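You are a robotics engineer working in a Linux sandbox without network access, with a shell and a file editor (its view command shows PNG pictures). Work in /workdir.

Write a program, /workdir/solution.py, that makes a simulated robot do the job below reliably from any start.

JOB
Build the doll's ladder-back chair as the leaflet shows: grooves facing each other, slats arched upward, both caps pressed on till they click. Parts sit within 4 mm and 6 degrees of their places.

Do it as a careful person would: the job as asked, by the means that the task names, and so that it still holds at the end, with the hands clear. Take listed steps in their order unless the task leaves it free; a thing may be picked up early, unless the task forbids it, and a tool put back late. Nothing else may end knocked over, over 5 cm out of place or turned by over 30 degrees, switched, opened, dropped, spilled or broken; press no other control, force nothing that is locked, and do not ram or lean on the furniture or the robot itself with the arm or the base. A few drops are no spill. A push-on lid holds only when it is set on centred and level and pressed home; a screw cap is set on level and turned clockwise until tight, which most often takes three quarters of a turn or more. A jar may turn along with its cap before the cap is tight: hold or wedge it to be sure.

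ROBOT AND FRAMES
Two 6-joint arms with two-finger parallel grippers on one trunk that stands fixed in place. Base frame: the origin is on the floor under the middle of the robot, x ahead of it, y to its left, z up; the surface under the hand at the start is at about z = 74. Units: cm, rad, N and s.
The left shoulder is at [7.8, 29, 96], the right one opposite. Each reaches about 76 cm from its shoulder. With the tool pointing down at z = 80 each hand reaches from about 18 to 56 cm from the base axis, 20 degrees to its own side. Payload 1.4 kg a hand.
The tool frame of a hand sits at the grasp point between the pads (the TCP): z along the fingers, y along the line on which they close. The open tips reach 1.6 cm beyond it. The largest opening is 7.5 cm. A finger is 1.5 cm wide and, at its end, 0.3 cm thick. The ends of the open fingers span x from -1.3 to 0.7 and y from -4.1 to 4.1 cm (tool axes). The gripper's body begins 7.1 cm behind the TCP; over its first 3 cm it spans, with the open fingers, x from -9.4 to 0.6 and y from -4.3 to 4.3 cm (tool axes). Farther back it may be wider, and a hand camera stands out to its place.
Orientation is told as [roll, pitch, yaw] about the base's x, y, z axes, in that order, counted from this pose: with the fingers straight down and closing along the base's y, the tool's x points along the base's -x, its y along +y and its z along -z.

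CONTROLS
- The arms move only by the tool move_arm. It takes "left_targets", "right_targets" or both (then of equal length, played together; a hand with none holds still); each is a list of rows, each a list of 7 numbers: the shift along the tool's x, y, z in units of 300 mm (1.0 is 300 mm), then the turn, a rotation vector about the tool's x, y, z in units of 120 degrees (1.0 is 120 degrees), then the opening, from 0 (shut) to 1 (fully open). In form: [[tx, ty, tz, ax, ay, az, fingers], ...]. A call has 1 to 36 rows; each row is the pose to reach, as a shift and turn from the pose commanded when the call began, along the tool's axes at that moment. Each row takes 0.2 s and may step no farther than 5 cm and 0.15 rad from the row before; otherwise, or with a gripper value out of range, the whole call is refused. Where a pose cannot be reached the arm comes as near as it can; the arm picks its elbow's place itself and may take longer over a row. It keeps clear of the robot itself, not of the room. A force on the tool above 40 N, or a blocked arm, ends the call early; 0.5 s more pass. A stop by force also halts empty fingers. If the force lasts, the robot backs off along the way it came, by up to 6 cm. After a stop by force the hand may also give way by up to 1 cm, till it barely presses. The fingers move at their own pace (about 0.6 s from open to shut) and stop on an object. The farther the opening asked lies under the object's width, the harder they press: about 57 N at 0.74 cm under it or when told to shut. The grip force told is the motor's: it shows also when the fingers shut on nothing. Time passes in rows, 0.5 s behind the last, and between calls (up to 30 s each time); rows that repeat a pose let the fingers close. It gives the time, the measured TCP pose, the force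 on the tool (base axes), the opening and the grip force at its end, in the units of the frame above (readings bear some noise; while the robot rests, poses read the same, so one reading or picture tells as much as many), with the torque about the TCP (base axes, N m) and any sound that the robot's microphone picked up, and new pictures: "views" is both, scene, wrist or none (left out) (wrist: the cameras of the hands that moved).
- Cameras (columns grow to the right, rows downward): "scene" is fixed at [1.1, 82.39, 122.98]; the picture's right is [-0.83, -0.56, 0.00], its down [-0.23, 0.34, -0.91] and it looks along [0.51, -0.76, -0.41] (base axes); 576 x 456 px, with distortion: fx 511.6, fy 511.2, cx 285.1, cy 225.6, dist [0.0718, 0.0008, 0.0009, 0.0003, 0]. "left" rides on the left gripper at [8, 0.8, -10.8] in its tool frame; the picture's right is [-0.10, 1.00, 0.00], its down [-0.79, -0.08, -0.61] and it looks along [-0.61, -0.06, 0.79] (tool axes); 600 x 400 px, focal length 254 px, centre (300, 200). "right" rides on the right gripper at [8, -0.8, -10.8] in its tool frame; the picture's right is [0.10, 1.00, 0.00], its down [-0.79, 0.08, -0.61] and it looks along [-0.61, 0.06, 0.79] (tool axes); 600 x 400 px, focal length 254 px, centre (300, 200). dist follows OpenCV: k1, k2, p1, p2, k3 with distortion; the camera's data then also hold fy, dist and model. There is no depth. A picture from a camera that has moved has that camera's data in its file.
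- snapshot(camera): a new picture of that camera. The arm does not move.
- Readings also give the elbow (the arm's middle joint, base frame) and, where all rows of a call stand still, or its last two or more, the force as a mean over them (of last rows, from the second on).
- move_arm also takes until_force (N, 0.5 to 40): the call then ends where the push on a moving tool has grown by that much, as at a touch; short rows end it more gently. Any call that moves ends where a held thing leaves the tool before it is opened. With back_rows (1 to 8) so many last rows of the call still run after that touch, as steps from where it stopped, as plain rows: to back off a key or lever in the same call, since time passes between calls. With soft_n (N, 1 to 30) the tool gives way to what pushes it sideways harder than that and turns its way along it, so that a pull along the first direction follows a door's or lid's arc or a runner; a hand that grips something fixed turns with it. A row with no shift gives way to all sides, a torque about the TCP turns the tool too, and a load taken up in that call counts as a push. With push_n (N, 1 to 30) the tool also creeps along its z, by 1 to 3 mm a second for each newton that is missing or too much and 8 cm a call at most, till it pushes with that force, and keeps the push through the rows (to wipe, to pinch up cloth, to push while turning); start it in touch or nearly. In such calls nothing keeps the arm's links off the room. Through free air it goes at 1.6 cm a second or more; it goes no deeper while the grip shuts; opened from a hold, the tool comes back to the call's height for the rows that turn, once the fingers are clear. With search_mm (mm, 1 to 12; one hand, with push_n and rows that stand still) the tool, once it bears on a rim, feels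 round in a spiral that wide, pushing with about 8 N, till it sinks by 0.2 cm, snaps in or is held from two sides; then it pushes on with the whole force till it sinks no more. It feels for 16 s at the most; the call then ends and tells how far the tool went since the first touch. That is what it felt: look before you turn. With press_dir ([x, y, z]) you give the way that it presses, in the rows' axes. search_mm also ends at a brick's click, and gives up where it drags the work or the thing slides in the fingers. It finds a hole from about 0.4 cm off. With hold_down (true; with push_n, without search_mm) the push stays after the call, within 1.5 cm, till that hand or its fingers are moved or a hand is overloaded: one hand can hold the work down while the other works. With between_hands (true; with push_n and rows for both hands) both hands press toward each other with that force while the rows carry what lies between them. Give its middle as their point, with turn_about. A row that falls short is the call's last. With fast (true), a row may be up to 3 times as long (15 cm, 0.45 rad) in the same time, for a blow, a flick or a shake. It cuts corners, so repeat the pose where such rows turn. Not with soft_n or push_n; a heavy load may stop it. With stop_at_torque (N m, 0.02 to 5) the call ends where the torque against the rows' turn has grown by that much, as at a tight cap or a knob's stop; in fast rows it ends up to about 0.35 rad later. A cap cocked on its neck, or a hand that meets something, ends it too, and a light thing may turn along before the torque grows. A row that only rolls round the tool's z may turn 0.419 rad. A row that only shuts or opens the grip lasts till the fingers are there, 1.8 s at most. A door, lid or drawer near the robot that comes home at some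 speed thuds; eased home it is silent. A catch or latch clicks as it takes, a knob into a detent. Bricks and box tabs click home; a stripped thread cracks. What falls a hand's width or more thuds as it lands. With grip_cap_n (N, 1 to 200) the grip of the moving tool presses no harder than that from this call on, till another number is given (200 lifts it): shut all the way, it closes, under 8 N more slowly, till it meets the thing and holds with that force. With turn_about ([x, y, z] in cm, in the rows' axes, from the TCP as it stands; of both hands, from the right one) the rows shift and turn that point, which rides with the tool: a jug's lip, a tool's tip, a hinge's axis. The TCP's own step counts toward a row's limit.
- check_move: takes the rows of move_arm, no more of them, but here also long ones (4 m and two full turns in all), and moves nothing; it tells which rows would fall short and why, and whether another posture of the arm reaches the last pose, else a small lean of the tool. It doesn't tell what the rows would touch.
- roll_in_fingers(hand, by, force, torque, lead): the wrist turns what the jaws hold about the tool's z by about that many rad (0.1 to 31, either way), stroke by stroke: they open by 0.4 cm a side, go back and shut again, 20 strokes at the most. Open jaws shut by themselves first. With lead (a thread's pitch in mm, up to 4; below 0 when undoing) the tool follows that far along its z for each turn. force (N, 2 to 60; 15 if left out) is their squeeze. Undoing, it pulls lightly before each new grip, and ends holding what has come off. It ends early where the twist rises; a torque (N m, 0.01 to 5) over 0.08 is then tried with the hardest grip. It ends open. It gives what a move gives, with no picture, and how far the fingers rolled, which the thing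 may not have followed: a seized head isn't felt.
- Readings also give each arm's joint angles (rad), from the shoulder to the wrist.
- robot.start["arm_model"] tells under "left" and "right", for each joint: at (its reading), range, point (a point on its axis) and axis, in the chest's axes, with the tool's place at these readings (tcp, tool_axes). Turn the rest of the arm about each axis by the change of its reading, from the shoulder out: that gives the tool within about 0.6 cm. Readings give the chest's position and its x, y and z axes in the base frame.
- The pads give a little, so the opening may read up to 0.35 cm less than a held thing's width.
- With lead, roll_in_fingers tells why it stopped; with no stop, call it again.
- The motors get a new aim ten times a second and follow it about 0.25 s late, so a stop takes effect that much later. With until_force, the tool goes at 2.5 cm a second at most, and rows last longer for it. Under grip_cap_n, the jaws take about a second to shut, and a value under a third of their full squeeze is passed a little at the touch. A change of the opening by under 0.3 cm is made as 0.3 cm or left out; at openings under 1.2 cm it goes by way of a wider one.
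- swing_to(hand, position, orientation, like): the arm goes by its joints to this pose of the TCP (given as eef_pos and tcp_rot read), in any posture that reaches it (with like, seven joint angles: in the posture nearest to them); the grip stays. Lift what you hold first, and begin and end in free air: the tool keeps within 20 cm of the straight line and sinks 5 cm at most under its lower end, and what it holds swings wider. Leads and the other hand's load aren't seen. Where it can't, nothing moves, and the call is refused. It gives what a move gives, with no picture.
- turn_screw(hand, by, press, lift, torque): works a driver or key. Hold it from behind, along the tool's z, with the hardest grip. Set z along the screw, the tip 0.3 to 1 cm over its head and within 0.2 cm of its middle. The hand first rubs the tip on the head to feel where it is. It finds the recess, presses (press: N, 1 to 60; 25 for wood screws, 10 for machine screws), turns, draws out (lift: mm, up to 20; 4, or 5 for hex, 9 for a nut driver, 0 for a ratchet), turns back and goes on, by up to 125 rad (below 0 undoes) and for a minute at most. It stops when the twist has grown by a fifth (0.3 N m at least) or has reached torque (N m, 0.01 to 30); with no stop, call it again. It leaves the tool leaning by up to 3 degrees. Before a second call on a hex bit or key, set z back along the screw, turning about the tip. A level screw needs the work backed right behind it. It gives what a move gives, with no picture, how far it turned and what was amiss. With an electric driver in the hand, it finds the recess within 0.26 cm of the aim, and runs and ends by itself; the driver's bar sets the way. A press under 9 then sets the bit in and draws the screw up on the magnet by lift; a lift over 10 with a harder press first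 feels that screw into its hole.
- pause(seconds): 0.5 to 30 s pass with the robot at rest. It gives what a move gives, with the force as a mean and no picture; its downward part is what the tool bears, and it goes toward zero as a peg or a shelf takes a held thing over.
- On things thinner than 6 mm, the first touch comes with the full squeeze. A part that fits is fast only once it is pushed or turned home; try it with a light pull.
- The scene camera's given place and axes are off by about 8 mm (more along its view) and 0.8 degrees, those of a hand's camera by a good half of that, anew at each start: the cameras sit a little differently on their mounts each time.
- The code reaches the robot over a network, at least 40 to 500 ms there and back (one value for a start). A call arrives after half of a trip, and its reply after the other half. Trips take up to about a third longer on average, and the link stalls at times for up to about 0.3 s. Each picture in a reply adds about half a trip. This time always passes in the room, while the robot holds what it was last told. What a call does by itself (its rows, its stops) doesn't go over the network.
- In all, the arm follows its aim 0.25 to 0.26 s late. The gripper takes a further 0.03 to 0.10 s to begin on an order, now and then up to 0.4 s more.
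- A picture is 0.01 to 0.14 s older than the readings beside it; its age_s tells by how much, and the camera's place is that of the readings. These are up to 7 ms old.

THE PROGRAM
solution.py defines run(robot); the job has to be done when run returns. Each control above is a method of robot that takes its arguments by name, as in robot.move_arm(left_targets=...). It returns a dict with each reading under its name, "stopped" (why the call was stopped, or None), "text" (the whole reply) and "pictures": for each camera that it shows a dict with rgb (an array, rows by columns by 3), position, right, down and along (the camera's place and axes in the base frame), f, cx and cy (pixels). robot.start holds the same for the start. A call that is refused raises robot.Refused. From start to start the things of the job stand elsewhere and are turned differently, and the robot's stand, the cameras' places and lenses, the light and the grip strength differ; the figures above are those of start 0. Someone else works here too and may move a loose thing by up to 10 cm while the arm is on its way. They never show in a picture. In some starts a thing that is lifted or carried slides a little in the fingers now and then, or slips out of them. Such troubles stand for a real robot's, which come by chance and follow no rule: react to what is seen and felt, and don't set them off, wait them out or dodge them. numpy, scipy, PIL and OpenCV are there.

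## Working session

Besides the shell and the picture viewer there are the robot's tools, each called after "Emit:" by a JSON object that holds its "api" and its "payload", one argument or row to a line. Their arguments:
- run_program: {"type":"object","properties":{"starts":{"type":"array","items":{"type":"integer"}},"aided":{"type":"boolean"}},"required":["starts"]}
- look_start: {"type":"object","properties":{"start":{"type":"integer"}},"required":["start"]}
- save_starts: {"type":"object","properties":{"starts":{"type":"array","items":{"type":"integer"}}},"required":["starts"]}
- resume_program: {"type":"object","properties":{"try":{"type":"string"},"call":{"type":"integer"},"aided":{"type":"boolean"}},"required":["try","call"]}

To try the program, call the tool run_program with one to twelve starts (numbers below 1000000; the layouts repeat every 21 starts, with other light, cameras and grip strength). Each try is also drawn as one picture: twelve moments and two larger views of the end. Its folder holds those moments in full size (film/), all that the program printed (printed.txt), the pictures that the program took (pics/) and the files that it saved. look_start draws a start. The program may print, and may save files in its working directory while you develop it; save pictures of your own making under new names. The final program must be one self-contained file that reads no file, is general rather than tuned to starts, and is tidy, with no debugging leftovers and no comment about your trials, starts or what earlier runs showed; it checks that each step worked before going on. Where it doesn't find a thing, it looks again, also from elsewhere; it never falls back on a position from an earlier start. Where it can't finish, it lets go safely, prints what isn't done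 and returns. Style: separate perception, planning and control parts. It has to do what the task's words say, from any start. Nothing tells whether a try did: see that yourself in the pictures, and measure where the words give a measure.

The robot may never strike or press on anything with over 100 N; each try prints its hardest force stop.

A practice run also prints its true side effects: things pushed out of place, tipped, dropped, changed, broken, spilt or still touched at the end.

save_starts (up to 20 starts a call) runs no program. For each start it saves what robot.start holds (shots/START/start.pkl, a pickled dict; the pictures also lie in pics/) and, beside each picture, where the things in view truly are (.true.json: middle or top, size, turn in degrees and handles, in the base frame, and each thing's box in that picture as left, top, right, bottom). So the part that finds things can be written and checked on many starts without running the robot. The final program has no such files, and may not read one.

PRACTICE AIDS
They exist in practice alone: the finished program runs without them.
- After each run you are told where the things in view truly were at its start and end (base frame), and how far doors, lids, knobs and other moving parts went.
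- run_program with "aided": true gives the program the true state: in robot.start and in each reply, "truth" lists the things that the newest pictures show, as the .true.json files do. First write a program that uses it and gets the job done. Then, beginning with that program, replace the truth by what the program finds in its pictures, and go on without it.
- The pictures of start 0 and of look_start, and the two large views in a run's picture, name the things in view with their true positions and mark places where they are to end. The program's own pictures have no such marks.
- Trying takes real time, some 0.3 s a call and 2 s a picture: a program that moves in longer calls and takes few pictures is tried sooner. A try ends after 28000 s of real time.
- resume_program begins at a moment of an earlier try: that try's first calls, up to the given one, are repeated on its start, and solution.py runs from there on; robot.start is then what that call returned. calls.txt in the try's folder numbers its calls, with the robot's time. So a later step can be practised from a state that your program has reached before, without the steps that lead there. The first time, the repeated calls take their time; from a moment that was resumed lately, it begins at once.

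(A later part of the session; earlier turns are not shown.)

```bash
cd /workdir && cat src/p2_perception.py
```

```text
# =============================================================================
# Perception
# =============================================================================

def spread(x=0.0, y=0.0, z=0.0, roll=0.0, pitch=0.0, yaw=0.0):
    """Standard deviations of a pose."""
    return np.r_[x, y, z, np.radians([roll, pitch, yaw])] + 1e-4


def loose(distance, angle):
    return spread(distance, distance, distance, angle, angle, angle)


def flat(distance, angle):
    return spread(distance, distance, yaw=angle)


def read_pose(reply, side):
    rotation = Rotation.from_euler('xyz', reply[side + '_tcp_rot']).as_matrix()
    return pose(rotation, reply[side + '_eef_pos']) @ FINGERS_DOWN


class Node:
    """A pose that rides on another node's, perhaps with a shape."""

    def __init__(self, kind, parent=None, T=np.eye(4), shape=None):
        self.kind, self.parent, self.T, self.shape = kind, parent, T, shape
        self.slot = None        # its six rows in the scene's covariance
        self.known = False      # whether its pose is believed at present

    @property
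    def world(self):
        return self.T if self.parent is None else self.parent.world @ self.T

    @property
    def position(self):
        return self.world[:3, 3]

    @property
    def centre(self):
        return apply(self.world, self.shape.centre)

    @property
    def lineage(self):
        return [self] + (self.parent.lineage if self.parent else [])

    def seen_from(self, other):
        return inverse(other.world) @ self.world


class Hand:
    """A gripper: its pose as read, a steady and a drifting error on that, and its camera."""

    def __init__(self, start, side):
        picture = start['pictures'][side]
        axes = np.array([picture['right'], picture['down'], picture['along']]).T
        self.read = Node('reading', None, read_pose(start, side))
        self.bias = Node('bias', self.read)
        self.tcp = Node('tool', self.bias)
        mount = from_twist(to_twist(inverse(self.read.T) @ pose(axes, picture['position'])))
        self.camera = Node('camera', self.tcp, mount)
        self.fingers = [Node('finger', self.tcp, shape=finger_shape(m)) for m in (-1, 1)]
        self.palm = Node('palm', self.tcp, shape=palm_shape(mount))
        self.open_to(start[side + '_width'])

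    def open_to(self, width):
        self.width = width
        for m, finger in zip((-1, 1), self.fingers):
            finger.T = shift(y=m * width / 2)


class View:
    """One picture of a hand's camera."""

    DIRECTIONS = 12

    def __init__(self, picture, camera):
        self.image = np.asarray(picture['rgb'], np.float32)
        self.camera, self.focal = camera, picture['f']
        self.middle = np.array([picture['cx'], picture['cy']]) - 0.5
        self.size = np.array(self.image.shape[1::-1])

    def project(self, points):
        """Pixels of the points, and which of them lie in the picture."""
        local = apply(inverse(self.camera.world), points)
        pixels = local[..., :2] / np.maximum(local[..., 2:], 0.1) * self.focal + self.middle
        return pixels, (local[..., 2] > 2) & ((pixels > 3) & (pixels < self.size - 4)).all(-1)

    def index(self, pixels):
        whole = np.clip(pixels + 0.5, 0, self.size - 1).astype(int)
        return whole[..., 1], whole[..., 0]

    @cached_property
    def tints(self):
        """Maps in which the wooden parts, the boards and the pad stand out, whatever the light."""
        red, green, blue = np.log(cv2.GaussianBlur(self.image, (0, 0), 1.0) + 4).transpose(2, 0, 1)
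        return {'wood': (red - green) / 0.2, 'board': (green - red) / 0.12, 'pad': (blue - green) / 0.18}

    @cached_property
    def edge_distance(self):
        """For each direction, how far each pixel is from an edge that runs that way."""
        image = cv2.GaussianBlur(np.log(self.image + 25), (0, 0), 0.8)
        slopes = [cv2.Sobel(image, -1, *order) / 8 for order in ((1, 0), (0, 1))]
        channel = (slopes[0] ** 2 + slopes[1] ** 2).argmax(2)[..., None]
        gx, gy = [np.take_along_axis(slope, channel, 2)[..., 0] for slope in slopes]
        edges = cv2.Canny((gx * 1e4).astype(np.int16), (gy * 1e4).astype(np.int16), 170, 340, L2gradient=True) > 0
        angle = np.arctan2(gy, gx)
        masks = [edges & (np.abs(np.sin(angle - k * np.pi / self.DIRECTIONS)) < 0.33) for k in range(self.DIRECTIONS)]
        return np.array([cv2.distanceTransform((~mask).astype(np.uint8), cv2.DIST_L2, 3) for mask in masks])

    def edges_across(self, pixels, normals, reach):
        """Offsets and strengths of the edges met along each normal."""
        steps = np.arange(-reach - 1, reach + 1.01, 0.5)
        lanes = []
        for aside in (-1, 0, 1):
            starts = pixels + aside * normals[:, ::-1] * (1, -1)
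            grid = (starts[:, None] + steps[:, None] * normals[:, None]).astype(np.float32)
            lanes.append(cv2.remap(self.image, grid, None, cv2.INTER_CUBIC, borderMode=cv2.BORDER_REPLICATE))
        profile = sum(lanes) / 3
        slope = np.linalg.norm(profile[:, 2:] - profile[:, :-2], axis=2)
        askew = np.linalg.norm(lanes[2] - lanes[0], axis=2)[:, 2:-2] / 2
        before, here, after = slope[:, :-2], slope[:, 1:-1], slope[:, 2:]
        offsets = steps[2:-2] + 0.25 * np.clip((after - before) / np.maximum(2 * here - before - after, 1e-6), -1, 1)
        contrast = (here / (np.linalg.norm(profile[:, 2:-2], axis=2) + 30)) ** 2
        is_edge = (here > before) & (here >= after) & (askew < 0.55 * here)
        return offsets, np.where(is_edge, contrast / (contrast + 0.08 ** 2), 0)


class Trace:
    """The visible part of a thing's outline, where it is expected in a view."""

    def __init__(self, view, thing, blockers):
        self.view, self.thing = view, thing
        world, eye = thing.world, view.camera.position
        local, steps, edge = thing.shape.outline(apply(inverse(world), eye))
        points = apply(world, local)
        pixels, shown = view.project(points)
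        along = view.project(apply(world, local + steps))[0] - pixels
        length = np.linalg.norm(along, axis=1)
        keep = np.flatnonzero(shown & (length > 0.05))
        keep = keep[~hidden(eye, points[keep], blockers)]
        self.points, self.pixels, self.edge = points[keep], pixels[keep], edge[keep]
        self.normals = along[keep, ::-1] * (-1, 1) / length[keep, None]
        self.weights = np.minimum(length[keep] / 2, 1)
        # Errors along one edge are alike, so a long edge counts for less than its length.
        self.votes = self.weights / (1 + np.bincount(self.edge, self.weights)[self.edge] / 15)
        angles = np.arctan2(self.normals[:, 1], self.normals[:, 0])
        self.directions = np.round(angles / np.pi * View.DIRECTIONS).astype(int) % View.DIRECTIONS

    def jacobian(self, toward, size):
        """How far the pixels move along `toward` for a change in each pose of the scene."""
        camera = self.view.camera.world
        local = apply(inverse(camera), self.points)
        toward = np.broadcast_to(toward, self.pixels.shape)
        pull = np.c_[toward, -(toward * local[:, :2]).sum(1) / local[:, 2]] * self.view.focal / local[:, 2:]
        pull = pull @ camera[:3, :3].T
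        J = np.zeros((len(pull), size))
        for sign, nodes in ((1, self.thing.lineage), (-1, self.view.camera.lineage)):
            for node in nodes:
                if node.slot is not None:
                    W = node.world
                    J[:, node.slot] += sign * np.c_[pull @ W[:3, :3], np.cross(self.points - W[:3, 3], pull) @ W[:3, :3]]
        return J

    def confirmed(self):
        """How much of the outline has an edge of the picture on it."""
        if not len(self.pixels):
            return 0.0
        offsets, strengths = self.view.edges_across(self.pixels, self.normals, 2)
        return nearest_edges(offsets, strengths, 0.0, 0.7)[1] @ self.weights


def hidden(eye, points, blockers):
    result = np.zeros(len(points), bool)
    rays = points - eye
    rays /= np.linalg.norm(rays, axis=1, keepdims=True)
    for node in blockers:
        near = np.linalg.norm(np.cross(rays, node.centre - eye), axis=1) < node.shape.radius + 0.3
        near = np.flatnonzero(near & ~result)
        if len(near):
            to_local = inverse(node.world)
            grow = 0.15 if node.kind in ('finger', 'palm') else -0.02
            result[near] = node.shape.hides(apply(to_local, eye), apply(to_local, points[near]), grow)
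    return result


def nearest_edges(offsets, strengths, expected, blur):
    """The offset of the edge near each expected one, and how sure it is that there is one."""
    votes = strengths * np.exp(-0.5 * ((offsets - np.reshape(expected, (-1, 1))) / blur) ** 2)
    total = votes.sum(1)
    return (votes * offsets).sum(1) / (total + 1e-9), total / (total + 0.15)


class Tracker:
    """A Kalman filter over the poses of hands, cameras and things, fed by edges in pictures."""

    DRIFT = loose(0.45, 1.0)
    GOOD_MATCH = 0.33
    ENOUGH_OUTLINE = 12.0

    def __init__(self, start):
        self.nodes, self.things = [], []
        self.covariance = np.zeros((0, 0))
        self.random = np.random.default_rng(0)
        self.hands = {side: Hand(start, side) for side in SIDES}
        self.views = {side: View(start['pictures'][side], self.hands[side].camera) for side in SIDES}
        for hand in self.hands.values():
            self.add(hand.bias, loose(0.4, 2.5))
            self.add(hand.tcp, self.DRIFT)
            self.add(hand.camera, loose(0.35, 0.3))

    def add(self, node, doubt):
        node.slot = slice(6 * len(self.nodes), 6 * len(self.nodes) + 6)
        self.nodes.append(node)
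        self.covariance = np.pad(self.covariance, (0, 6))
        self.loosen(node, doubt)
        return node

    def put(self, node, parent, T, doubt, frame=None):
        """Gives a node a new pose and forgets what was known of the old one."""
        node.parent, node.T, node.known = parent, T, True
        self.covariance[node.slot, :] = self.covariance[:, node.slot] = 0
        self.loosen(node, doubt, frame)

    def loosen(self, node, doubt, frame=None):
        """Allows that a node has moved, along and about the axes of `frame` (its own if none)."""
        F = np.eye(4) if frame is None else inverse(node.world) @ frame
        A = np.kron(np.eye(2), F[:3, :3])
        A[:3, 3:] = np.cross(F[:3, 3], F[:3, :3].T).T
        self.covariance[node.slot, node.slot] += A * doubt ** 2 @ A.T

    def save(self):
        return self.covariance.copy(), [(node.parent, node.T, node.known) for node in self.nodes]

    def restore(self, saved):
        self.covariance = saved[0].copy()
        for node, state in zip(self.nodes, saved[1]):
            node.parent, node.T, node.known = state

    def follow(self, reply, moved):
        """Takes in the readings after a hand has moved; older pictures no longer hold."""
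        self.views = {}
        for side, hand in self.hands.items():
            now = read_pose(reply, side)
            distance, angle = gap(hand.read.T, now)
            kept = np.exp(-(0.2 * (side == moved) + distance + angle / 3) / 40)
            hand.read.T, hand.tcp.T = now, from_twist(kept * to_twist(hand.tcp.T))
            self.covariance[hand.tcp.slot, :] *= kept
            self.covariance[:, hand.tcp.slot] *= kept
            self.loosen(hand.tcp, self.DRIFT * np.sqrt(1 - kept ** 2))
            hand.open_to(reply[side + '_width'])

    def see(self, side, picture):
        self.views[side] = View(picture, self.hands[side].camera)

    def blockers(self):
        grippers = [node for hand in self.hands.values() for node in hand.fingers + [hand.palm]]
        return grippers + [thing for thing in self.things if thing.known]

    def traces(self, views, things, blockers=None):
        blockers = self.blockers() if blockers is None else blockers
        traces = [Trace(view, thing, blockers) for view in views for thing in things]
        return [trace for trace in traces if len(trace.points)]

    def match(self, views, thing):
        """The share of a thing's outline that the views confirm; None if too little of it shows."""
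        traces = self.traces(views, [thing])
        length = sum(trace.weights.sum() for trace in traces)
        return sum(trace.confirmed() for trace in traces) / length if length > self.ENOUGH_OUTLINE else None

    def _root(self):
        values, vectors = np.linalg.eigh(self.covariance)
        return vectors * np.sqrt(np.maximum(values, 0))

    def _nudge(self, change):
        for node in self.nodes:
            node.T = node.T @ from_twist(change[node.slot])

    def _search(self, traces, root):
        """Tries many likely changes and returns the one that lays the outlines best on edges."""
        weights = np.concatenate([trace.votes for trace in traces])
        chosen = np.sort(self.random.choice(len(weights), 260, p=weights / weights.sum()))
        moves = np.stack([np.vstack([t.jacobian(axis, len(root)) for t in traces])[chosen] @ root for axis in np.eye(2)], 1)
        _, sizes, modes = np.linalg.svd(moves.reshape(-1, len(root)) / np.sqrt(len(chosen)), full_matrices=False)
        modes, sizes = modes[sizes > 0.6], sizes[sizes > 0.6]
        if not len(sizes):
            return np.zeros(len(root))
        moves = (moves @ modes.T).reshape(-1, len(sizes)).T
        pixels = np.vstack([trace.pixels for trace in traces])[chosen]
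        directions = np.concatenate([trace.directions for trace in traces])[chosen]
        views = list(dict.fromkeys(trace.view for trace in traces))
        which = np.concatenate([np.full(len(t.points), views.index(t.view)) for t in traces])[chosen]
        maps = np.array([view.edge_distance for view in views])
        trials = self.random.normal(size=(3000, len(sizes))) * self.random.uniform(0.3, 1.3, (3000, 1))
        for blur in np.geomspace(np.clip(sizes[0] / 2, 1.5, 6), 1.2, 8 if sizes[0] > 3 else 4):
            rows, columns = views[0].index(pixels + (trials @ moves).reshape(len(trials), -1, 2))
            scores = (1 / (1 + (maps[which, directions, rows, columns] / blur) ** 2)).mean(1)
            best = trials[np.argsort(0.003 * (trials ** 2).sum(1) - scores)[:80]]
            scatter = self.random.normal(size=(12 * len(best), len(sizes))) / np.hypot(2 * sizes / blur, 2)
            trials = np.vstack([best, np.repeat(best, 12, 0) + scatter])
        return best[0] @ modes

    def fit(self, views, things, blockers=None):
        """Updates all poses from the outlines of these things in these views."""
        traces, root = self.traces(views, things, blockers), self._root()
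        if sum(trace.weights.sum() for trace in traces) < self.ENOUGH_OUTLINE:
            return
        change = self._search(traces, root)
        self._nudge(root @ change)
        information = prior = np.eye(len(root))
        for blur in (1.6, 1.0, 0.7):
            traces = self.traces(views, things, blockers)
            if not traces:
                break
            J = np.vstack([trace.jacobian(trace.normals, len(root)) for trace in traces]) @ root
            found = [t.view.edges_across(t.pixels, t.normals, np.ceil(3 * blur)) for t in traces]
            offsets, strengths = (np.vstack(part) for part in zip(*found))
            weights = np.concatenate([trace.votes for trace in traces])
            step = np.zeros(len(root))
            for _ in range(6):
                misses, sure = nearest_edges(offsets, strengths, J @ step, blur)
                weighted = J.T * (weights * sure / (1.3 * blur) ** 2)
                information = prior + weighted @ J
                step = np.linalg.solve(information, weighted @ misses - change)
            change += step
            self._nudge(root @ step)
        self.covariance = root @ np.linalg.solve(information, root.T)

    def _confirm(self, view, group):
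        """Fits those things of a group that a view bears out, and returns the others."""
        before = self.save()
        self.fit([view], group)
        matches = [self.match([view], thing) for thing in group]
        self.report += [(thing.kind, view is self.views.get('left') and 'L' or 'R', m and round(float(m), 2)) for thing, m in zip(group, matches) if m is not None]  #DEV
        poor = [thing for thing, match in zip(group, matches) if match is not None and match < self.GOOD_MATCH]
        if not poor:
            return []
        self.restore(before)
        rest = [thing for thing in group if thing not in poor]
        return poor + (self._confirm(view, rest) if rest else [])

    def track(self, things):
        """Fits the things in the current views, the clearest first. Returns those that are not where they should be."""
        groups = {}
        for trace in self.traces(self.views.values(), things):
            groups.setdefault((trace.view, trace.thing.lineage[-1]), {})[trace.thing] = trace.weights.sum()
        self.report = []  #DEV
        doubtful = [(view, self._confirm(view, list(group)))
                    for (view, _), group in sorted(groups.items(), key=lambda item: -sum(item[1].values()))]
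        return {thing for view, poor in doubtful if poor for thing in self._confirm(view, poor)}

    def calibrate(self):
        """Finds how each camera sits on its hand, from the fingers in its picture."""
        for side, view in self.views.items():
            self.fit([view], self.hands[side].fingers, blockers=[])
```

```bash
cd /workdir && cat src/p2b_scene.py src/p3a_kin.py
```

```text
def border_probes(long, wide, z, margin, count):
    """Pairs of points just inside and just outside a level rectangle."""
    pairs = []
    for m, along in itertools.product((-1, 1), np.linspace(-0.7, 0.7, count)):
        pairs.append([(m * (long + out), along * wide, z) for out in (-margin, margin)])
        pairs.append([(along * long, m * (wide + out), z) for out in (-margin, margin)])
    return np.array(pairs)


class Pattern:
    """One way in which a kind of thing can rest, and how its tint then stands out.

    `probes` are pairs of points inside and outside it, tried at each of `yaws`;
    `rests` are the poses that look alike to the probes.
    """

    def __init__(self, tint, probes, yaws, step, rests, doubt):
        self.tint, self.probes, self.yaws, self.step = tint, probes, yaws, step
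        self.rests, self.doubt = rests, doubt


def turned(step, rest=np.eye(4), span=360):
    return [turn(Z, yaw) @ rest for yaw in range(0, span, step)]


CAP_ON_SIDE = shift(-1.25, 0, 0.84) @ turn(Y, 86)
PATTERNS = {
    'board': [Pattern('board', border_probes(12.25, 12.25, BOARD_TOP, 1.6, 5), range(0, 90, 6), 1.2, turned(90), flat(1, 4))],
    'frame': [Pattern('wood', border_probes(4.7, 4.7, SEAT_Z, 1.4, 4), range(0, 90, 15), 1.0, turned(30), flat(1.6, 9))],
    'pad': [Pattern('pad', border_probes(PAD_X, PAD_Y, 1.3, 1.0, 3), range(0, 180, 15), 0.8, turned(45, span=180), flat(0.7, 12))],
    'cap': [Pattern('wood', np.stack([circle(0.3, 1.2, 10), circle(2.0, 1.2, 10)], 1), [0], 0.4,
                    [np.eye(4)] + turned(45, CAP_ON_SIDE), flat(0.5, 15))],
}


class Scene(Tracker):
    """The things of the job: where they are, and how to find them when they are not known."""

    SURE_MATCH = 0.48

    def __init__(self, start):
        super().__init__(start)
        post, slat, cap = post_shape(), slat_shape(), CapShape()
        racks = [(-5, y) for y in (-7, 0, 7)]
        self.frame, self.pad = self._new('frame', frame_shape()), self._new('pad', pad_shape())
        self.posts = [self._new('post', post) for _ in range(2)]
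        self.slats = [self._new('slat', slat) for _ in racks]
        self.caps = [self._new('cap', cap) for _ in range(2)]
        self.boards = [self._new('board', board_shape((6, 6), racks)), self._new('board', board_shape((-6, 6), []))]
        self.holders = {part: (board, shift(x, 6, BOARD_TOP) @ turn(Z, -90))
                        for part, board, x in zip(self.posts, self.boards, (6, -6))}
        self.holders.update({part: (self.boards[0], shift(*rack, BOARD_TOP)) for part, rack in zip(self.slats, racks)})

    def _new(self, kind, shape):
        self.things.append(self.add(Node(kind, shape=shape), spread()))
        return self.things[-1]

    def known(self):
        return [thing for thing in self.things if thing.known]

    def family(self, head):
        """A thing and all that rides on it."""
        return [thing for thing in self.things if head in thing.lineage]

    def forget(self, head):
        for thing in self.family(head):
            thing.known = False

    def ground(self, points):
        """The height of the table or board under each point."""
        height = np.full(np.shape(points)[:-1], TABLE_Z)
        for board in self.boards:
            if board.known:
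                over = (np.abs(apply(inverse(board.world), points)[..., :2]) < (12, 12.5)).all(-1)
                height = np.where(over, TABLE_Z + BOARD_TOP, height)
        return height

    def _unexplained(self, view):
        """The pixels that show neither a hand nor a thing that is known."""
        mask = np.zeros(view.image.shape[:2], np.uint8)
        to_camera = inverse(view.camera.world)
        for node in self.blockers():
            for solid in node.shape.solids if node.kind != 'board' else ():
                points = apply(node.world, solid)
                if apply(to_camera, points)[:, 2].min() > 1:
                    cv2.fillConvexPoly(mask, cv2.convexHull(view.project(points)[0].round().astype(np.int32)), 1)
        return cv2.dilate(mask, np.ones((5, 5))) == 0

    def _sightings(self, view, pattern, near):
        """The places at which a pattern stands out in a view, each with how clearly."""
        spots = corners(np.arange(20, 66, pattern.step), np.arange(-62, 62, pattern.step), [0])
        if near is not None:
            spots = spots[np.linalg.norm(spots[:, :2] - near[0][:2], axis=1) < near[1]]
        spots[:, 2] = self.ground(spots)
        tint = np.where(self._unexplained(view), view.tints[pattern.tint], np.nan)
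        scores = []
        for yaw in pattern.yaws:
            pixels, shown = view.project(spots[:, None, None] + apply(turn(Z, yaw), pattern.probes))
            values = np.where(shown, tint[view.index(pixels)], np.nan)
            contrast = np.clip(values[..., 0] - values[..., 1], -1, 1)
            scores.append(np.nansum(contrast, 1) / np.maximum(np.isfinite(contrast).sum(1), 0.7 * len(pattern.probes)))
        scores, sightings = np.array(scores), []
        while scores.size and scores.max() > 0.3 and len(sightings) < 3:
            k, best = np.unravel_index(scores.argmax(), scores.shape)
            close = np.linalg.norm(spots - spots[best], axis=1) < np.abs(pattern.probes[..., :2]).max()
            middle = spots[close & (scores[k] > 0.95 * scores[k, best])].mean(0)
            sightings.append((scores[k, best], shift(*middle[:2], self.ground(middle)) @ turn(Z, pattern.yaws[k])))
            scores[:, close] = 0
        return sightings

    def _suppose(self, thing, T, doubt, frame):
        """Fits a thing from a supposed pose and tells how well the views then bear it out."""
        self.put(thing, None, T, doubt, frame)
        for part, (board, place) in self.holders.items():
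            if board is thing:
                self.put(part, board, place, spread(0.04, 0.04, 0.03, 1 if part.kind == 'slat' else 0.3, 0.3, 0.7))
        family, views = self.family(thing), list(self.views.values())
        for member in family:
            member.known = True
        for view in sorted(views, key=lambda view: np.linalg.norm(view.camera.position - T[:3, 3])):
            self.fit([view], family)
        matches = [self.match([view], member) for view in views for member in family]
        matches = [match for match in matches if match is not None]
        return (np.mean(matches) + min(matches)) / 2 if matches else 0.0

    def _best_rest(self, thing, T, pattern):
        """Tries each way of resting at a place. Gives the best one's match, its place and the scene's state."""
        before, outcomes = self.save(), []
        for rest in pattern.rests:
            outcomes.append((self._suppose(thing, T @ rest, pattern.doubt, T), thing.world @ inverse(rest), self.save()))
            self.restore(before)
        self.last = (self.last[0], sorted(o[0] for o in outcomes)[::-1][:4])  #DEV
        return max(outcomes, key=lambda outcome: outcome[0])

    def find(self, thing, near=None):
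        """Looks for a thing in the current views, anywhere or within (point, distance)."""
        self.forget(thing)
        sightings = [(score, T, pattern) for pattern in PATTERNS[thing.kind] for view in self.views.values()
                     for score, T in self._sightings(view, pattern, near)]
        if thing.kind == 'board':
            sightings = [sighting for sighting in sightings if sighting[1][2, 3] == TABLE_Z]
        for score, T, pattern in sorted(sightings, key=lambda sighting: -sighting[0])[:4]:
            self.last = (score, None)  #DEV
            best = self._best_rest(thing, T, pattern)
            if best[0] > self.GOOD_MATCH / 2:
                best = max(best, self._best_rest(thing, best[1], pattern), key=lambda outcome: outcome[0])
            if best[0] > self.SURE_MATCH:
                self.restore(best[2])
                return True
        return False


# =============================================================================
# Planning
# =============================================================================

class Kinematics:
    """One arm: a swivel, three parallel hinges, a wrist hinge and a roll."""

    AXES = (Z, Y, Y, Y, X, Z)
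    STIFFNESS = 100 * np.array([80.0, 80.0, 80.0, 10.0, 10.0, 10.0])    # N cm per rad

    def __init__(self, start, side):
        model, joints = start['arm_model'][side], [0, 1, 3, 4, 5, 6]
        chest = pose(np.array(start['chest axes']).T, start['chest position'])
        points = apply(chest, np.array(model['point'])[joints])
        axes = np.array(model['axis'])[joints] @ chest[:3, :3].T
        tool = chest @ from_twist(to_twist(pose(np.array(model['tool_axes']).T, model['tcp'])))
        wrist = points[5] + axes[5] * (axes[5] @ (points[4] - points[5]))
        self.base = np.r_[points[0, :2], points[1, 2]]
        chain = np.array([self.base, points[1], points[2], points[3], wrist])
        self.lengths = np.linalg.norm(np.diff(chain, axis=0), axis=1)
        out, upper, fore, drop = self.lengths
        self.links = [shift(*self.base), shift(x=out), shift(z=upper), shift(z=fore), shift(z=-drop), shift()]
        self.tool = FINGERS_DOWN @ shift(*-apply(inverse(tool), wrist))
        q = self.joints(tool)
        signs = np.sign([F[:3, :3] @ own @ given for F, own, given in zip(self.frames(q), self.AXES, axes)])
        spans = np.array(model['range'])[joints] - np.array(model['at'])[joints, None]
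        self.low, self.high = np.sort(q[:, None] + signs[:, None] * spans).T

    def frames(self, q):
        steps = (link @ from_twist(np.r_[0, 0, 0, axis * angle]) for link, axis, angle in zip(self.links, self.AXES, q))
        return list(itertools.accumulate(steps, np.matmul))

    def tcp(self, q):
        return self.frames(q)[-1] @ self.tool

    def joints(self, tcp):
        """Joint angles for a pose; the arm is straight where it is too far off."""
        out, upper, fore, drop = self.lengths
        wrist = shift(*-self.base) @ tcp @ inverse(self.tool)
        swivel = heading(wrist[:3, 3])
        W = turn(Z, -swivel) @ wrist
        pitch = np.arctan2(W[0, 2], W[2, 2])
        hinge, roll = -np.arcsin(np.clip(W[1, 2], -1, 1)), np.arctan2(W[1, 0], W[1, 1])
        x, z = W[0, 3] + drop * np.sin(pitch) - out, W[2, 3] + drop * np.cos(pitch)
        elbow = np.arccos(np.clip((x * x + z * z - upper ** 2 - fore ** 2) / (2 * upper * fore), -1, 1))
        shoulder = np.arctan2(x, z) - np.arctan2(fore * np.sin(elbow), upper + fore * np.cos(elbow))
        return np.array([np.radians(swivel), shoulder, elbow, pitch - shoulder - elbow, hinge, roll])

    def slack(self, tcp):
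        """How far (rad) the pose lies inside the joints' ranges."""
        q = self.joints(tcp)
        return min((q - self.low).min(), (self.high - q).min(), q[2] - 0.35, 1.25 - abs(q[4]))

    def within_range(self, q):
        return np.clip(q, np.maximum(self.low + 0.06, [-9, -9, 0.4, -9, -9, -9]), self.high - 0.06)

    def give(self, q, force, point):
        """How far the joints' aims must lead for the hand to push with a force at a point."""
        torques = [np.cross(point - F[:3, 3], force) @ F[:3, :3] @ axis for F, axis in zip(self.frames(q), self.AXES)]
        return np.array(torques) / self.STIFFNESS

    def outward(self, point):
        """The heading from the shoulder to a point."""
        return heading(np.asarray(point)[:2] - self.base[:2])
```

```bash
cd /workdir && cat src/p3b_planner.py src/p4_control.py
```

```text
# The tool's pose in the part's frame, the width held, the opening beforehand, and how much it is disliked.
Grasp = namedtuple('Grasp', 'T width opening cost')


def tips_at(point, yaw, pitch):
    """The tool's pose with the lowest corner of the fingertips at the height of a point, and centred over it."""
    return tool_pose(np.add(point, 0.6 * abs(np.sin(np.radians(pitch))) * Z), yaw, pitch) @ shift(z=-1.6)


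def grasps_for(kind):
    if kind == 'frame':
        rims = [((m * 4.43, -0.7), 90, 1.15, 0) for m in (-1, 1)] + [((0, -3.97), 0, 0.8, 0), ((0, 3.26), 0, 2.22, 0)]
        return [Grasp(tips_at((*spot, RECESS_Z + 0.06), yaw + flip, pitch), width, width + 2.2, cost + abs(pitch - 8) / 20)
                for spot, yaw, width, cost in rims for flip in (0, 180) for pitch in (8, 20, 32)]
    if kind == 'post':
        return [Grasp(tool_pose((0, 0, 10.2), yaw, pitch), 1.5, 4.2, abs(pitch - 34) / 12 + (yaw != 180))
                for yaw in (0, 90, 180, 270) for pitch in (34, 42, 50)]
    if kind == 'slat':
        return [Grasp(turn(Z, flip) @ tips_at((0.5, 0, 1.8), 0, pitch), 0.4, 2.6, pitch / 20)
                for flip in (0, 180) for pitch in (15, 22, 29, 36, 43)]
    if kind == 'cap':
        return [Grasp(tool_pose((0, 0, BALL_Z), yaw, pitch) @ shift(x=0.15, z=-0.6), 1.85, 4.0, abs(pitch - 25) / 20)
                for yaw in range(0, 360, 20) for pitch in (15, 25, 35, 45)]
    return [Grasp(tips_at((0, 0, 0.75), flip, pitch), 5.5, 7.5, abs(pitch) / 20)
            for flip in (0, 180) for pitch in (-20, -10, 0, 10, 20, 30)]


def socket_pose(m):
    """A post's place in the frame, on the side m of the chair."""
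    return shift(m * SOCKET_X, SOCKET_Y, SEAT_Z - TENON) @ turn(Z, 90 + 90 * m)


class Mating:
    """A point of a held part and the opening in the chair that it has to enter.

    `attitude` is the part's turn relative to the frame; `mouth` is a point of the part `host`.
    """

    def __init__(self, part, tip, attitude, host, mouth):
        self.part, self.tip, self.attitude = part, np.array(tip, float), attitude
        self.host, self.mouth = host, mouth

    @property
    def opening(self):
        """The opening's pose, level and turned as the chair is."""
        return shift(*apply(self.host.world, self.mouth)) @ turn(Z, heading(self.host.lineage[-1].world[:3, 0]))

    @property
    def offset(self):
        return apply(inverse(self.opening) @ self.part.world, self.tip)

    def tool(self, x=0.0, y=0.0, z=0.0):
        """The pose of the tool that gives the tip this offset from the opening."""
        return self.opening @ shift(x, y, z) @ self.attitude @ shift(*-self.tip) @ inverse(self.part.T)


class Planner:
    """Chooses places, grasps, viewpoints and paths that are in reach and clear of things."""

    ROOM_TO_WORK, ROOM_TO_PASS = 1.0, 2.6

    def __init__(self, start, scene):
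        self.scene = scene
        self.arms = {side: Kinematics(start, side) for side in SIDES}

    def as_read(self, side, tcp):
        """What the readings will say when the tool truly is at a pose."""
        hand = self.scene.hands[side]
        return tcp @ hand.read.seen_from(hand.tcp)

    def slack(self, side, *poses):
        return min(self.arms[side].slack(self.as_read(side, tcp)) for tcp in poses) - 0.05

    def forearm(self, side, tcp):
        """Points on the arm's middle line, from the elbow to the wrist."""
        arm = self.arms[side]
        elbow, hinge, wrist = (F[:3, 3] for F in arm.frames(arm.joints(tcp))[2:5])
        return np.vstack([np.linspace(elbow, hinge, 8), np.linspace(hinge, wrist, 3)])

    def obstacles(self, side, with_other_hand=True):
        """Points on all that a hand could run into, and the extra berth that each one gets."""
        hand, other = self.scene.hands[side], self.scene.hands[other_side(side)]
        groups = [(apply(thing.world, thing.shape.skin), 0.0) for thing in self.scene.known() if hand.tcp not in thing.lineage]
        if with_other_hand:
            groups += [(apply(node.world, node.shape.skin), 2.0) for node in other.fingers + [other.palm]]
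            groups.append((self.forearm(other_side(side), other.tcp.world), 6.0))
        return np.vstack([points for points, _ in groups]), np.concatenate([np.full(len(p), berth) for p, berth in groups])

    def clearance(self, side, tcp, obstacles, width=None, loaded=False):
        """The room round a hand at a pose. Fingers and their load need 1 cm less, which is credited to them."""
        hand, (points, berths) = self.scene.hands[side], obstacles
        width = hand.width if width is None else width
        bodies = [(tcp, hand.palm.shape, 0.0)]
        bodies += [(tcp @ shift(y=m * width / 2), finger.shape, 1.0) for m, finger in zip((-1, 1), hand.fingers)]
        if loaded:
            bodies += [(tcp @ thing.seen_from(hand.tcp), thing.shape, 1.0) for thing in self.scene.family(hand.tcp)]
        room = (cdist(self.forearm(side, tcp), points) - berths).min() - 4.5
        for T, shape, credit in bodies:
            vertices, local = apply(T, shape.vertices), apply(inverse(T), points)
            room = min(room, credit + (vertices[:, 2] - self.scene.ground(vertices)).min())
            near = np.linalg.norm(local - shape.centre, axis=1) < shape.radius + berths + 4
            if near.any():
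                room = min(room, credit + (shape.distance(local[near]) - berths[near]).min())
        return min(room, 4.0)

    def _through(self, side, stops):
        """Closely spaced poses along straight lines in joint space."""
        arm, poses = self.arms[side], []
        error = inverse(self.as_read(side, np.eye(4)))
        joints = [arm.joints(self.as_read(side, stop)) for stop in stops]
        joints[1:-1] = [arm.within_range(q) for q in joints[1:-1]]
        for a, b in zip(joints, joints[1:]):
            distance, angle = gap(arm.tcp(a), arm.tcp(b))
            count = int(np.ceil(max(distance / 2.2, angle / 5.5, np.abs(b - a).max() / 0.12)))
            poses += [arm.tcp(q) @ error for q in np.linspace(a, b, count + 1)[1:]]
        return poses or [stops[-1]]

    def path(self, side, goal, width=None):
        """Poses that take a hand and its load to a goal, over or round what is in the way."""
        hand, obstacles = self.scene.hands[side], self.obstacles(side)
        start, width = hand.tcp.world, max(hand.width, width or 0.0)
        ends = [(T[:3, 3], self.clearance(side, T, obstacles, width, True)) for T in (start, goal)]

        def shortfall(T):
            needed = min([self.ROOM_TO_PASS] + [room - 0.4 + 0.1 * np.linalg.norm(T[:3, 3] - at) for at, room in ends])
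            return needed - self.clearance(side, T, obstacles, width, True)

        def drawn_back(T, level, back):
            inward = unit(np.r_[self.arms[side].base[:2] - T[:2, 3], 0])
            return shift(*(back * inward + max(0.0, level - T[2, 3]) * Z)) @ T

        low, high = sorted([start[2, 3], goal[2, 3]])
        routes = [[start, goal]]
        for level, back in itertools.product([low + 4, low + 9] + list(np.arange(high, 117, 4)), (0, 7, 14)):
            tops = [drawn_back(T, level, back) for T in (start, goal)]
            routes += [[start, *tops, goal], [start, raised(start, 3), *tops, raised(goal, 3), goal]][:1 + bool(back)]
        routes.sort(key=lambda stops: sum(gap(a, b)[0] for a, b in zip(stops, stops[1:])))
        best, least = None, 1.0
        for stops in routes:
            poses, worst = self._through(side, stops), 0.0
            for T in poses:
                worst = max(worst, shortfall(T))
                if worst >= least:
                    break
            else:
                best, least = poses, worst
                if worst == 0:
                    break
        if best is None:
            raise Trouble(f'the {side} hand has no free way')
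        return best

    def lookout(self, side, number=0):
        """Poses high over a hand's own side from which it overlooks the table; the first is its resting place."""
        x, y, z, yaw, pitch = [(28, 26, 104, -6, 13), (30, 38, 102, 14, 0), (30, 17, 103, 5, 0), (37, 22, 103, 15, 26)][number]
        m = 1 if side == 'left' else -1
        return tool_pose((x, m * y, z), m * yaw, pitch)

    def viewpoint(self, side, points, elevation, across=None):
        """A pose from which a shut hand's camera sees the points, as square to the heading `across` as may be."""
        hand, target = self.scene.hands[side], np.mean(points, 0)
        obstacles, outward = self.obstacles(side), self.arms[side].outward(target)
        blockers = [node for node in self.scene.blockers() if node.parent is not hand.tcp]
        options = []
        for bearing, dip, distance, aside in itertools.product(
                outward + np.arange(-75, 76, 12.5), elevation + np.array([-10, 0, 12]), (16, 19, 22, 26), (-30, 0, 30)):
            eye = target - distance * (turn(Z, bearing) @ turn(Y, dip))[:3, 0]
            tcp = tool_pose(eye, bearing + aside, (60 if aside else 78) - dip) @ shift(*-hand.camera.T[:3, 3])
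            cost = distance + abs(dip - elevation) / 5 + abs(bearing + aside - outward) / 25 + gap(tcp, hand.tcp.world)[0] / 20
            options.append((cost + (0 if across is None else 14 * abs(np.cos(np.radians(bearing - across)))), eye, tcp))
        best, least = None, np.inf
        for cost, eye, tcp in sorted(options, key=lambda option: option[0]):
            if cost < least and self.slack(side, tcp) > 0.05 and eye[0] > 17:
                cost += 25 * hidden(eye, points, blockers).mean()
                if cost < least and self.clearance(side, tcp, obstacles, 0.0) > 3.2:
                    best, least = tcp, cost
        return self.lookout(side) if best is None else best

    def site(self):
        """A free spot between the boards where both arms can work on the chair, its seat toward the robot."""
        spots = corners(np.arange(33, 45, 0.5), np.arange(-14, 14.1, 0.5), [TABLE_Z])
        cost = np.hypot(spots[:, 0] - 35.5, spots[:, 1] - 1) / 2
        for thing in self.scene.known():
            if self.scene.frame not in thing.lineage:
                room = thing.shape.distance(apply(inverse(thing.world), spots + 0.5 * Z))
                cost += 6 * np.maximum(0, 8.5 - room) + (thing.kind != 'board') * 0.5 * np.maximum(0, 13 - room)
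        return shift(*spots[cost.argmin()]) @ turn(Z, -90)

    def pick_cost(self, side, part, grasp, obstacles):
        """How awkward it is to take a part so; infinite if it can't be done."""
        tcp = part.world @ grasp.T
        slack = self.slack(side, tcp, raised(tcp, 5))
        room = self.clearance(side, tcp, obstacles, grasp.opening) if slack > 0 else 0.0
        if room < self.ROOM_TO_WORK - 0.1:
            return np.inf
        room_above = self.clearance(side, raised(tcp, 2.5), obstacles, grasp.opening)
        return grasp.cost + self.strain(side, tcp, slack) + 2 * max(0, 2.2 - room_above)

    def strain(self, side, tcp, slack):
        """Grows as a pose nears the joints' ends, lies far out or leans out of the arm's plane."""
        arm = self.arms[side]
        return 0.1 / (slack + 0.03) + np.linalg.norm(tcp[:2, 3] - arm.base[:2]) / 15 + abs(arm.joints(tcp)[4])

    def transfer(self, part, places, sides=SIDES):
        """The best hand, grasp and one of the places, to take a part there."""
        options = []
        for side in sides:
            obstacles = self.obstacles(side, False)
            for grasp in grasps_for(part.kind):
                cost = self.pick_cost(side, part, grasp, obstacles)
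                for number, place in enumerate(places if cost < np.inf else ()):
                    tcp = place @ grasp.T
                    slack = self.slack(side, tcp, raised(tcp, 5))
                    if slack > 0:
                        options.append((cost + 2 * self.strain(side, tcp, slack), side, grasp, number, obstacles))
        for cost, side, grasp, number, obstacles in sorted(options, key=lambda option: option[0]):
            if self.clearance(side, places[number] @ grasp.T, obstacles, grasp.width + 0.8) > self.ROOM_TO_WORK:
                return side, grasp, number
        return None

    @staticmethod
    def slide(start, spot, angle, share=1.0):
        """A thing's pose on its level way to a spot while it turns by an angle."""
        return shift(*share * (spot - start[:3, 3])) @ about(start[:3, 3], turn(Z, share * angle)) @ start

    def shove(self, part, goal):
        """The hand, grasp and turn that bring a part to a goal's spot, turned as far toward the goal as one grasp can."""
        wanted, options = wrap(heading(goal[:3, 0]) - heading(part.world[:3, 0])), []
        for side in SIDES:
            obstacles = self.obstacles(side, False)
            for grasp in grasps_for(part.kind):
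                cost = self.pick_cost(side, part, grasp, obstacles)
                for whole in (wanted, wanted - np.copysign(360, wanted)) if cost < np.inf else ():
                    for angle in np.linspace(whole, 0, 2 + int(abs(whole) / 15)):
                        way = [self.slide(part.world, goal[:3, 3], angle, share) @ grasp.T for share in (1, 0.8, 0.6, 0.4, 0.2)]
                        if all(self.slack(side, tcp, raised(tcp, 5)) > 0 for tcp in way) \
                                and self.clearance(side, raised(way[0], 1), obstacles, grasp.opening) > 0.9:
                            left_over = abs(whole - angle)
                            options.append((cost + 5 * (left_over > 0) + left_over / 20, side, grasp, angle))
                            break
        return min(options, key=lambda option: option[0])[1:] if options else None


# =============================================================================
# Control
# =============================================================================

class Arm:
    """Drives one soft-jointed arm. Goals are true poses of the tool, as the scene estimates them."""

    WIDEST = 7.5
    RUN_UP = np.array([0.018, 0.028, 0.02, 0.025, 0.022, 0.025])

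    def __init__(self, robot, side, planner):
        self.robot, self.side, self.planner = robot, side, planner
        self.scene, self.model = planner.scene, planner.arms[side]
        self.hand = self.scene.hands[side]
        self.reply = robot.start
        self.aim = self.hand.read.T         # the commanded pose
        self.opening = self.WIDEST          # the commanded opening
        self.lead = np.zeros(6)             # how far the joints' aims lie ahead of where they come to rest

    @property
    def tcp(self):
        return self.hand.tcp.world

    @property
    def force(self):
        return np.array(self.reply.get(self.side + '_mean force', self.reply[self.side + '_contact_force']))

    def _play(self, aims, openings=None, **options):
        """Runs through commanded poses, one each 0.2 s unless a step is too long for that."""
        rows, last = [], self.aim
        for aim, opening in zip(aims, [self.opening] * len(aims) if openings is None else openings):
            distance, angle = gap(last, aim)
            count = int(max(distance / 4.5, angle / 8)) + 1
            rows += [(between(last, aim, (k + 1) / count), opening) for k in range(count)]
            last = aim
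        while rows:
            batch = list(itertools.takewhile(lambda row: gap(self.aim, row[0])[1] < 115, rows[:36]))
            rows = rows[len(batch):]
            units = np.repeat([30, np.radians(120)], 3)
            targets = [np.r_[to_twist(inverse(self.aim) @ aim) / units, opening / self.WIDEST].tolist() for aim, opening in batch]
            self.reply = self.robot.move_arm(**{self.side + '_targets': targets}, **options)
            self.scene.follow(self.reply, self.side)
            self.aim, self.opening = batch[-1]
            if self.reply['stopped'] or 'out of reach' in self.reply['text']:
                self.aim = self.hand.read.T
                raise Trouble(f"the {self.side} arm stopped: {self.reply['stopped'] or 'out of reach'}")

    def _joints_for(self, tcp):
        return self.model.joints(self.planner.as_read(self.side, tcp)) + self.lead

    def _aims(self, joints):
        return [self.model.tcp(np.clip(q, self.model.low + 0.015, self.model.high - 0.015)) for q in joints]

    def follow(self, poses, opening=None):
        self.opening = self.opening if opening is None else opening
        self._play(self._aims([self._joints_for(T) for T in poses + poses[-1:]]))

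    def travel(self, goal, opening=None):
        """Goes to a goal on a path that is clear."""
        self.follow(self.planner.path(self.side, goal, opening), opening)

    def glide(self, goal, step=0.5):
        """Goes straight to a goal."""
        start, end = self.model.joints(self.aim), self._joints_for(goal)
        distance, angle = gap(self.aim, self.model.tcp(end))
        shares = np.linspace(0, 1, int(max(distance, angle / 3) / step) + 2)[1:]
        line = [self.model.joints(between(self.model.tcp(start), self.model.tcp(end), share)) for share in shares]
        self._play(self._aims(line + [end]))

    def settle(self, goal, trust=1.0):
        """Comes down on a goal with every joint from the same side as ever, so that friction and play repeat.

        What the joints then still trail by is learnt, as far as `trust` says.
        """
        end = self._joints_for(goal)
        above = self._joints_for(raised(goal, 1.0)) - end
        sense = np.where(np.abs(above) > 1e-3, np.sign(above), 1)
        sense[4] = -1
        run_up = sense * np.maximum(np.abs(above), self.RUN_UP)
        top = self.model.tcp(end + run_up)
        way_up = [between(self.aim, top, share) for share in np.linspace(0, 1, int(gap(self.aim, top)[0]) + 2)[1:]]
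        self._play(self._aims([self.model.joints(T) for T in way_up] + [end + k * run_up for k in (1, 0.7, 0.4, 0.2, 0.07, 0, 0)]))
        self.lead += trust * (self.model.joints(self.aim) - self.model.joints(self.hand.read.T) - self.lead)

    def press(self, point, *stages):
        """Leans on what the tool touches at a point. Each stage is a pose of the tool and the force to push with there."""
        joints = [self.model.joints(self.aim)]
        for goal, force in stages:
            end = self._joints_for(goal)
            end = end + self.model.give(end, force, point)
            joints += list(np.linspace(joints[-1], end, int(np.abs(end - joints[-1]).max() / 0.012) + 2)[1:])
        self._play(self._aims(joints[1:] + joints[-1:]))

    def grip(self, width):
        """Shuts the fingers, slowly till they are about to touch."""
        openings = list(np.arange(width + 0.1, self.opening - 0.3, 0.5)[::-1]) + [0.0] * 2
        self._play([self.aim] * len(openings), openings)

    def open(self, opening):
        self._play([self.aim] * 2, [opening] * 2)

    def snapshot(self):
        self.scene.see(self.side, self.robot.snapshot(camera=self.side)['pictures'][self.side])
```

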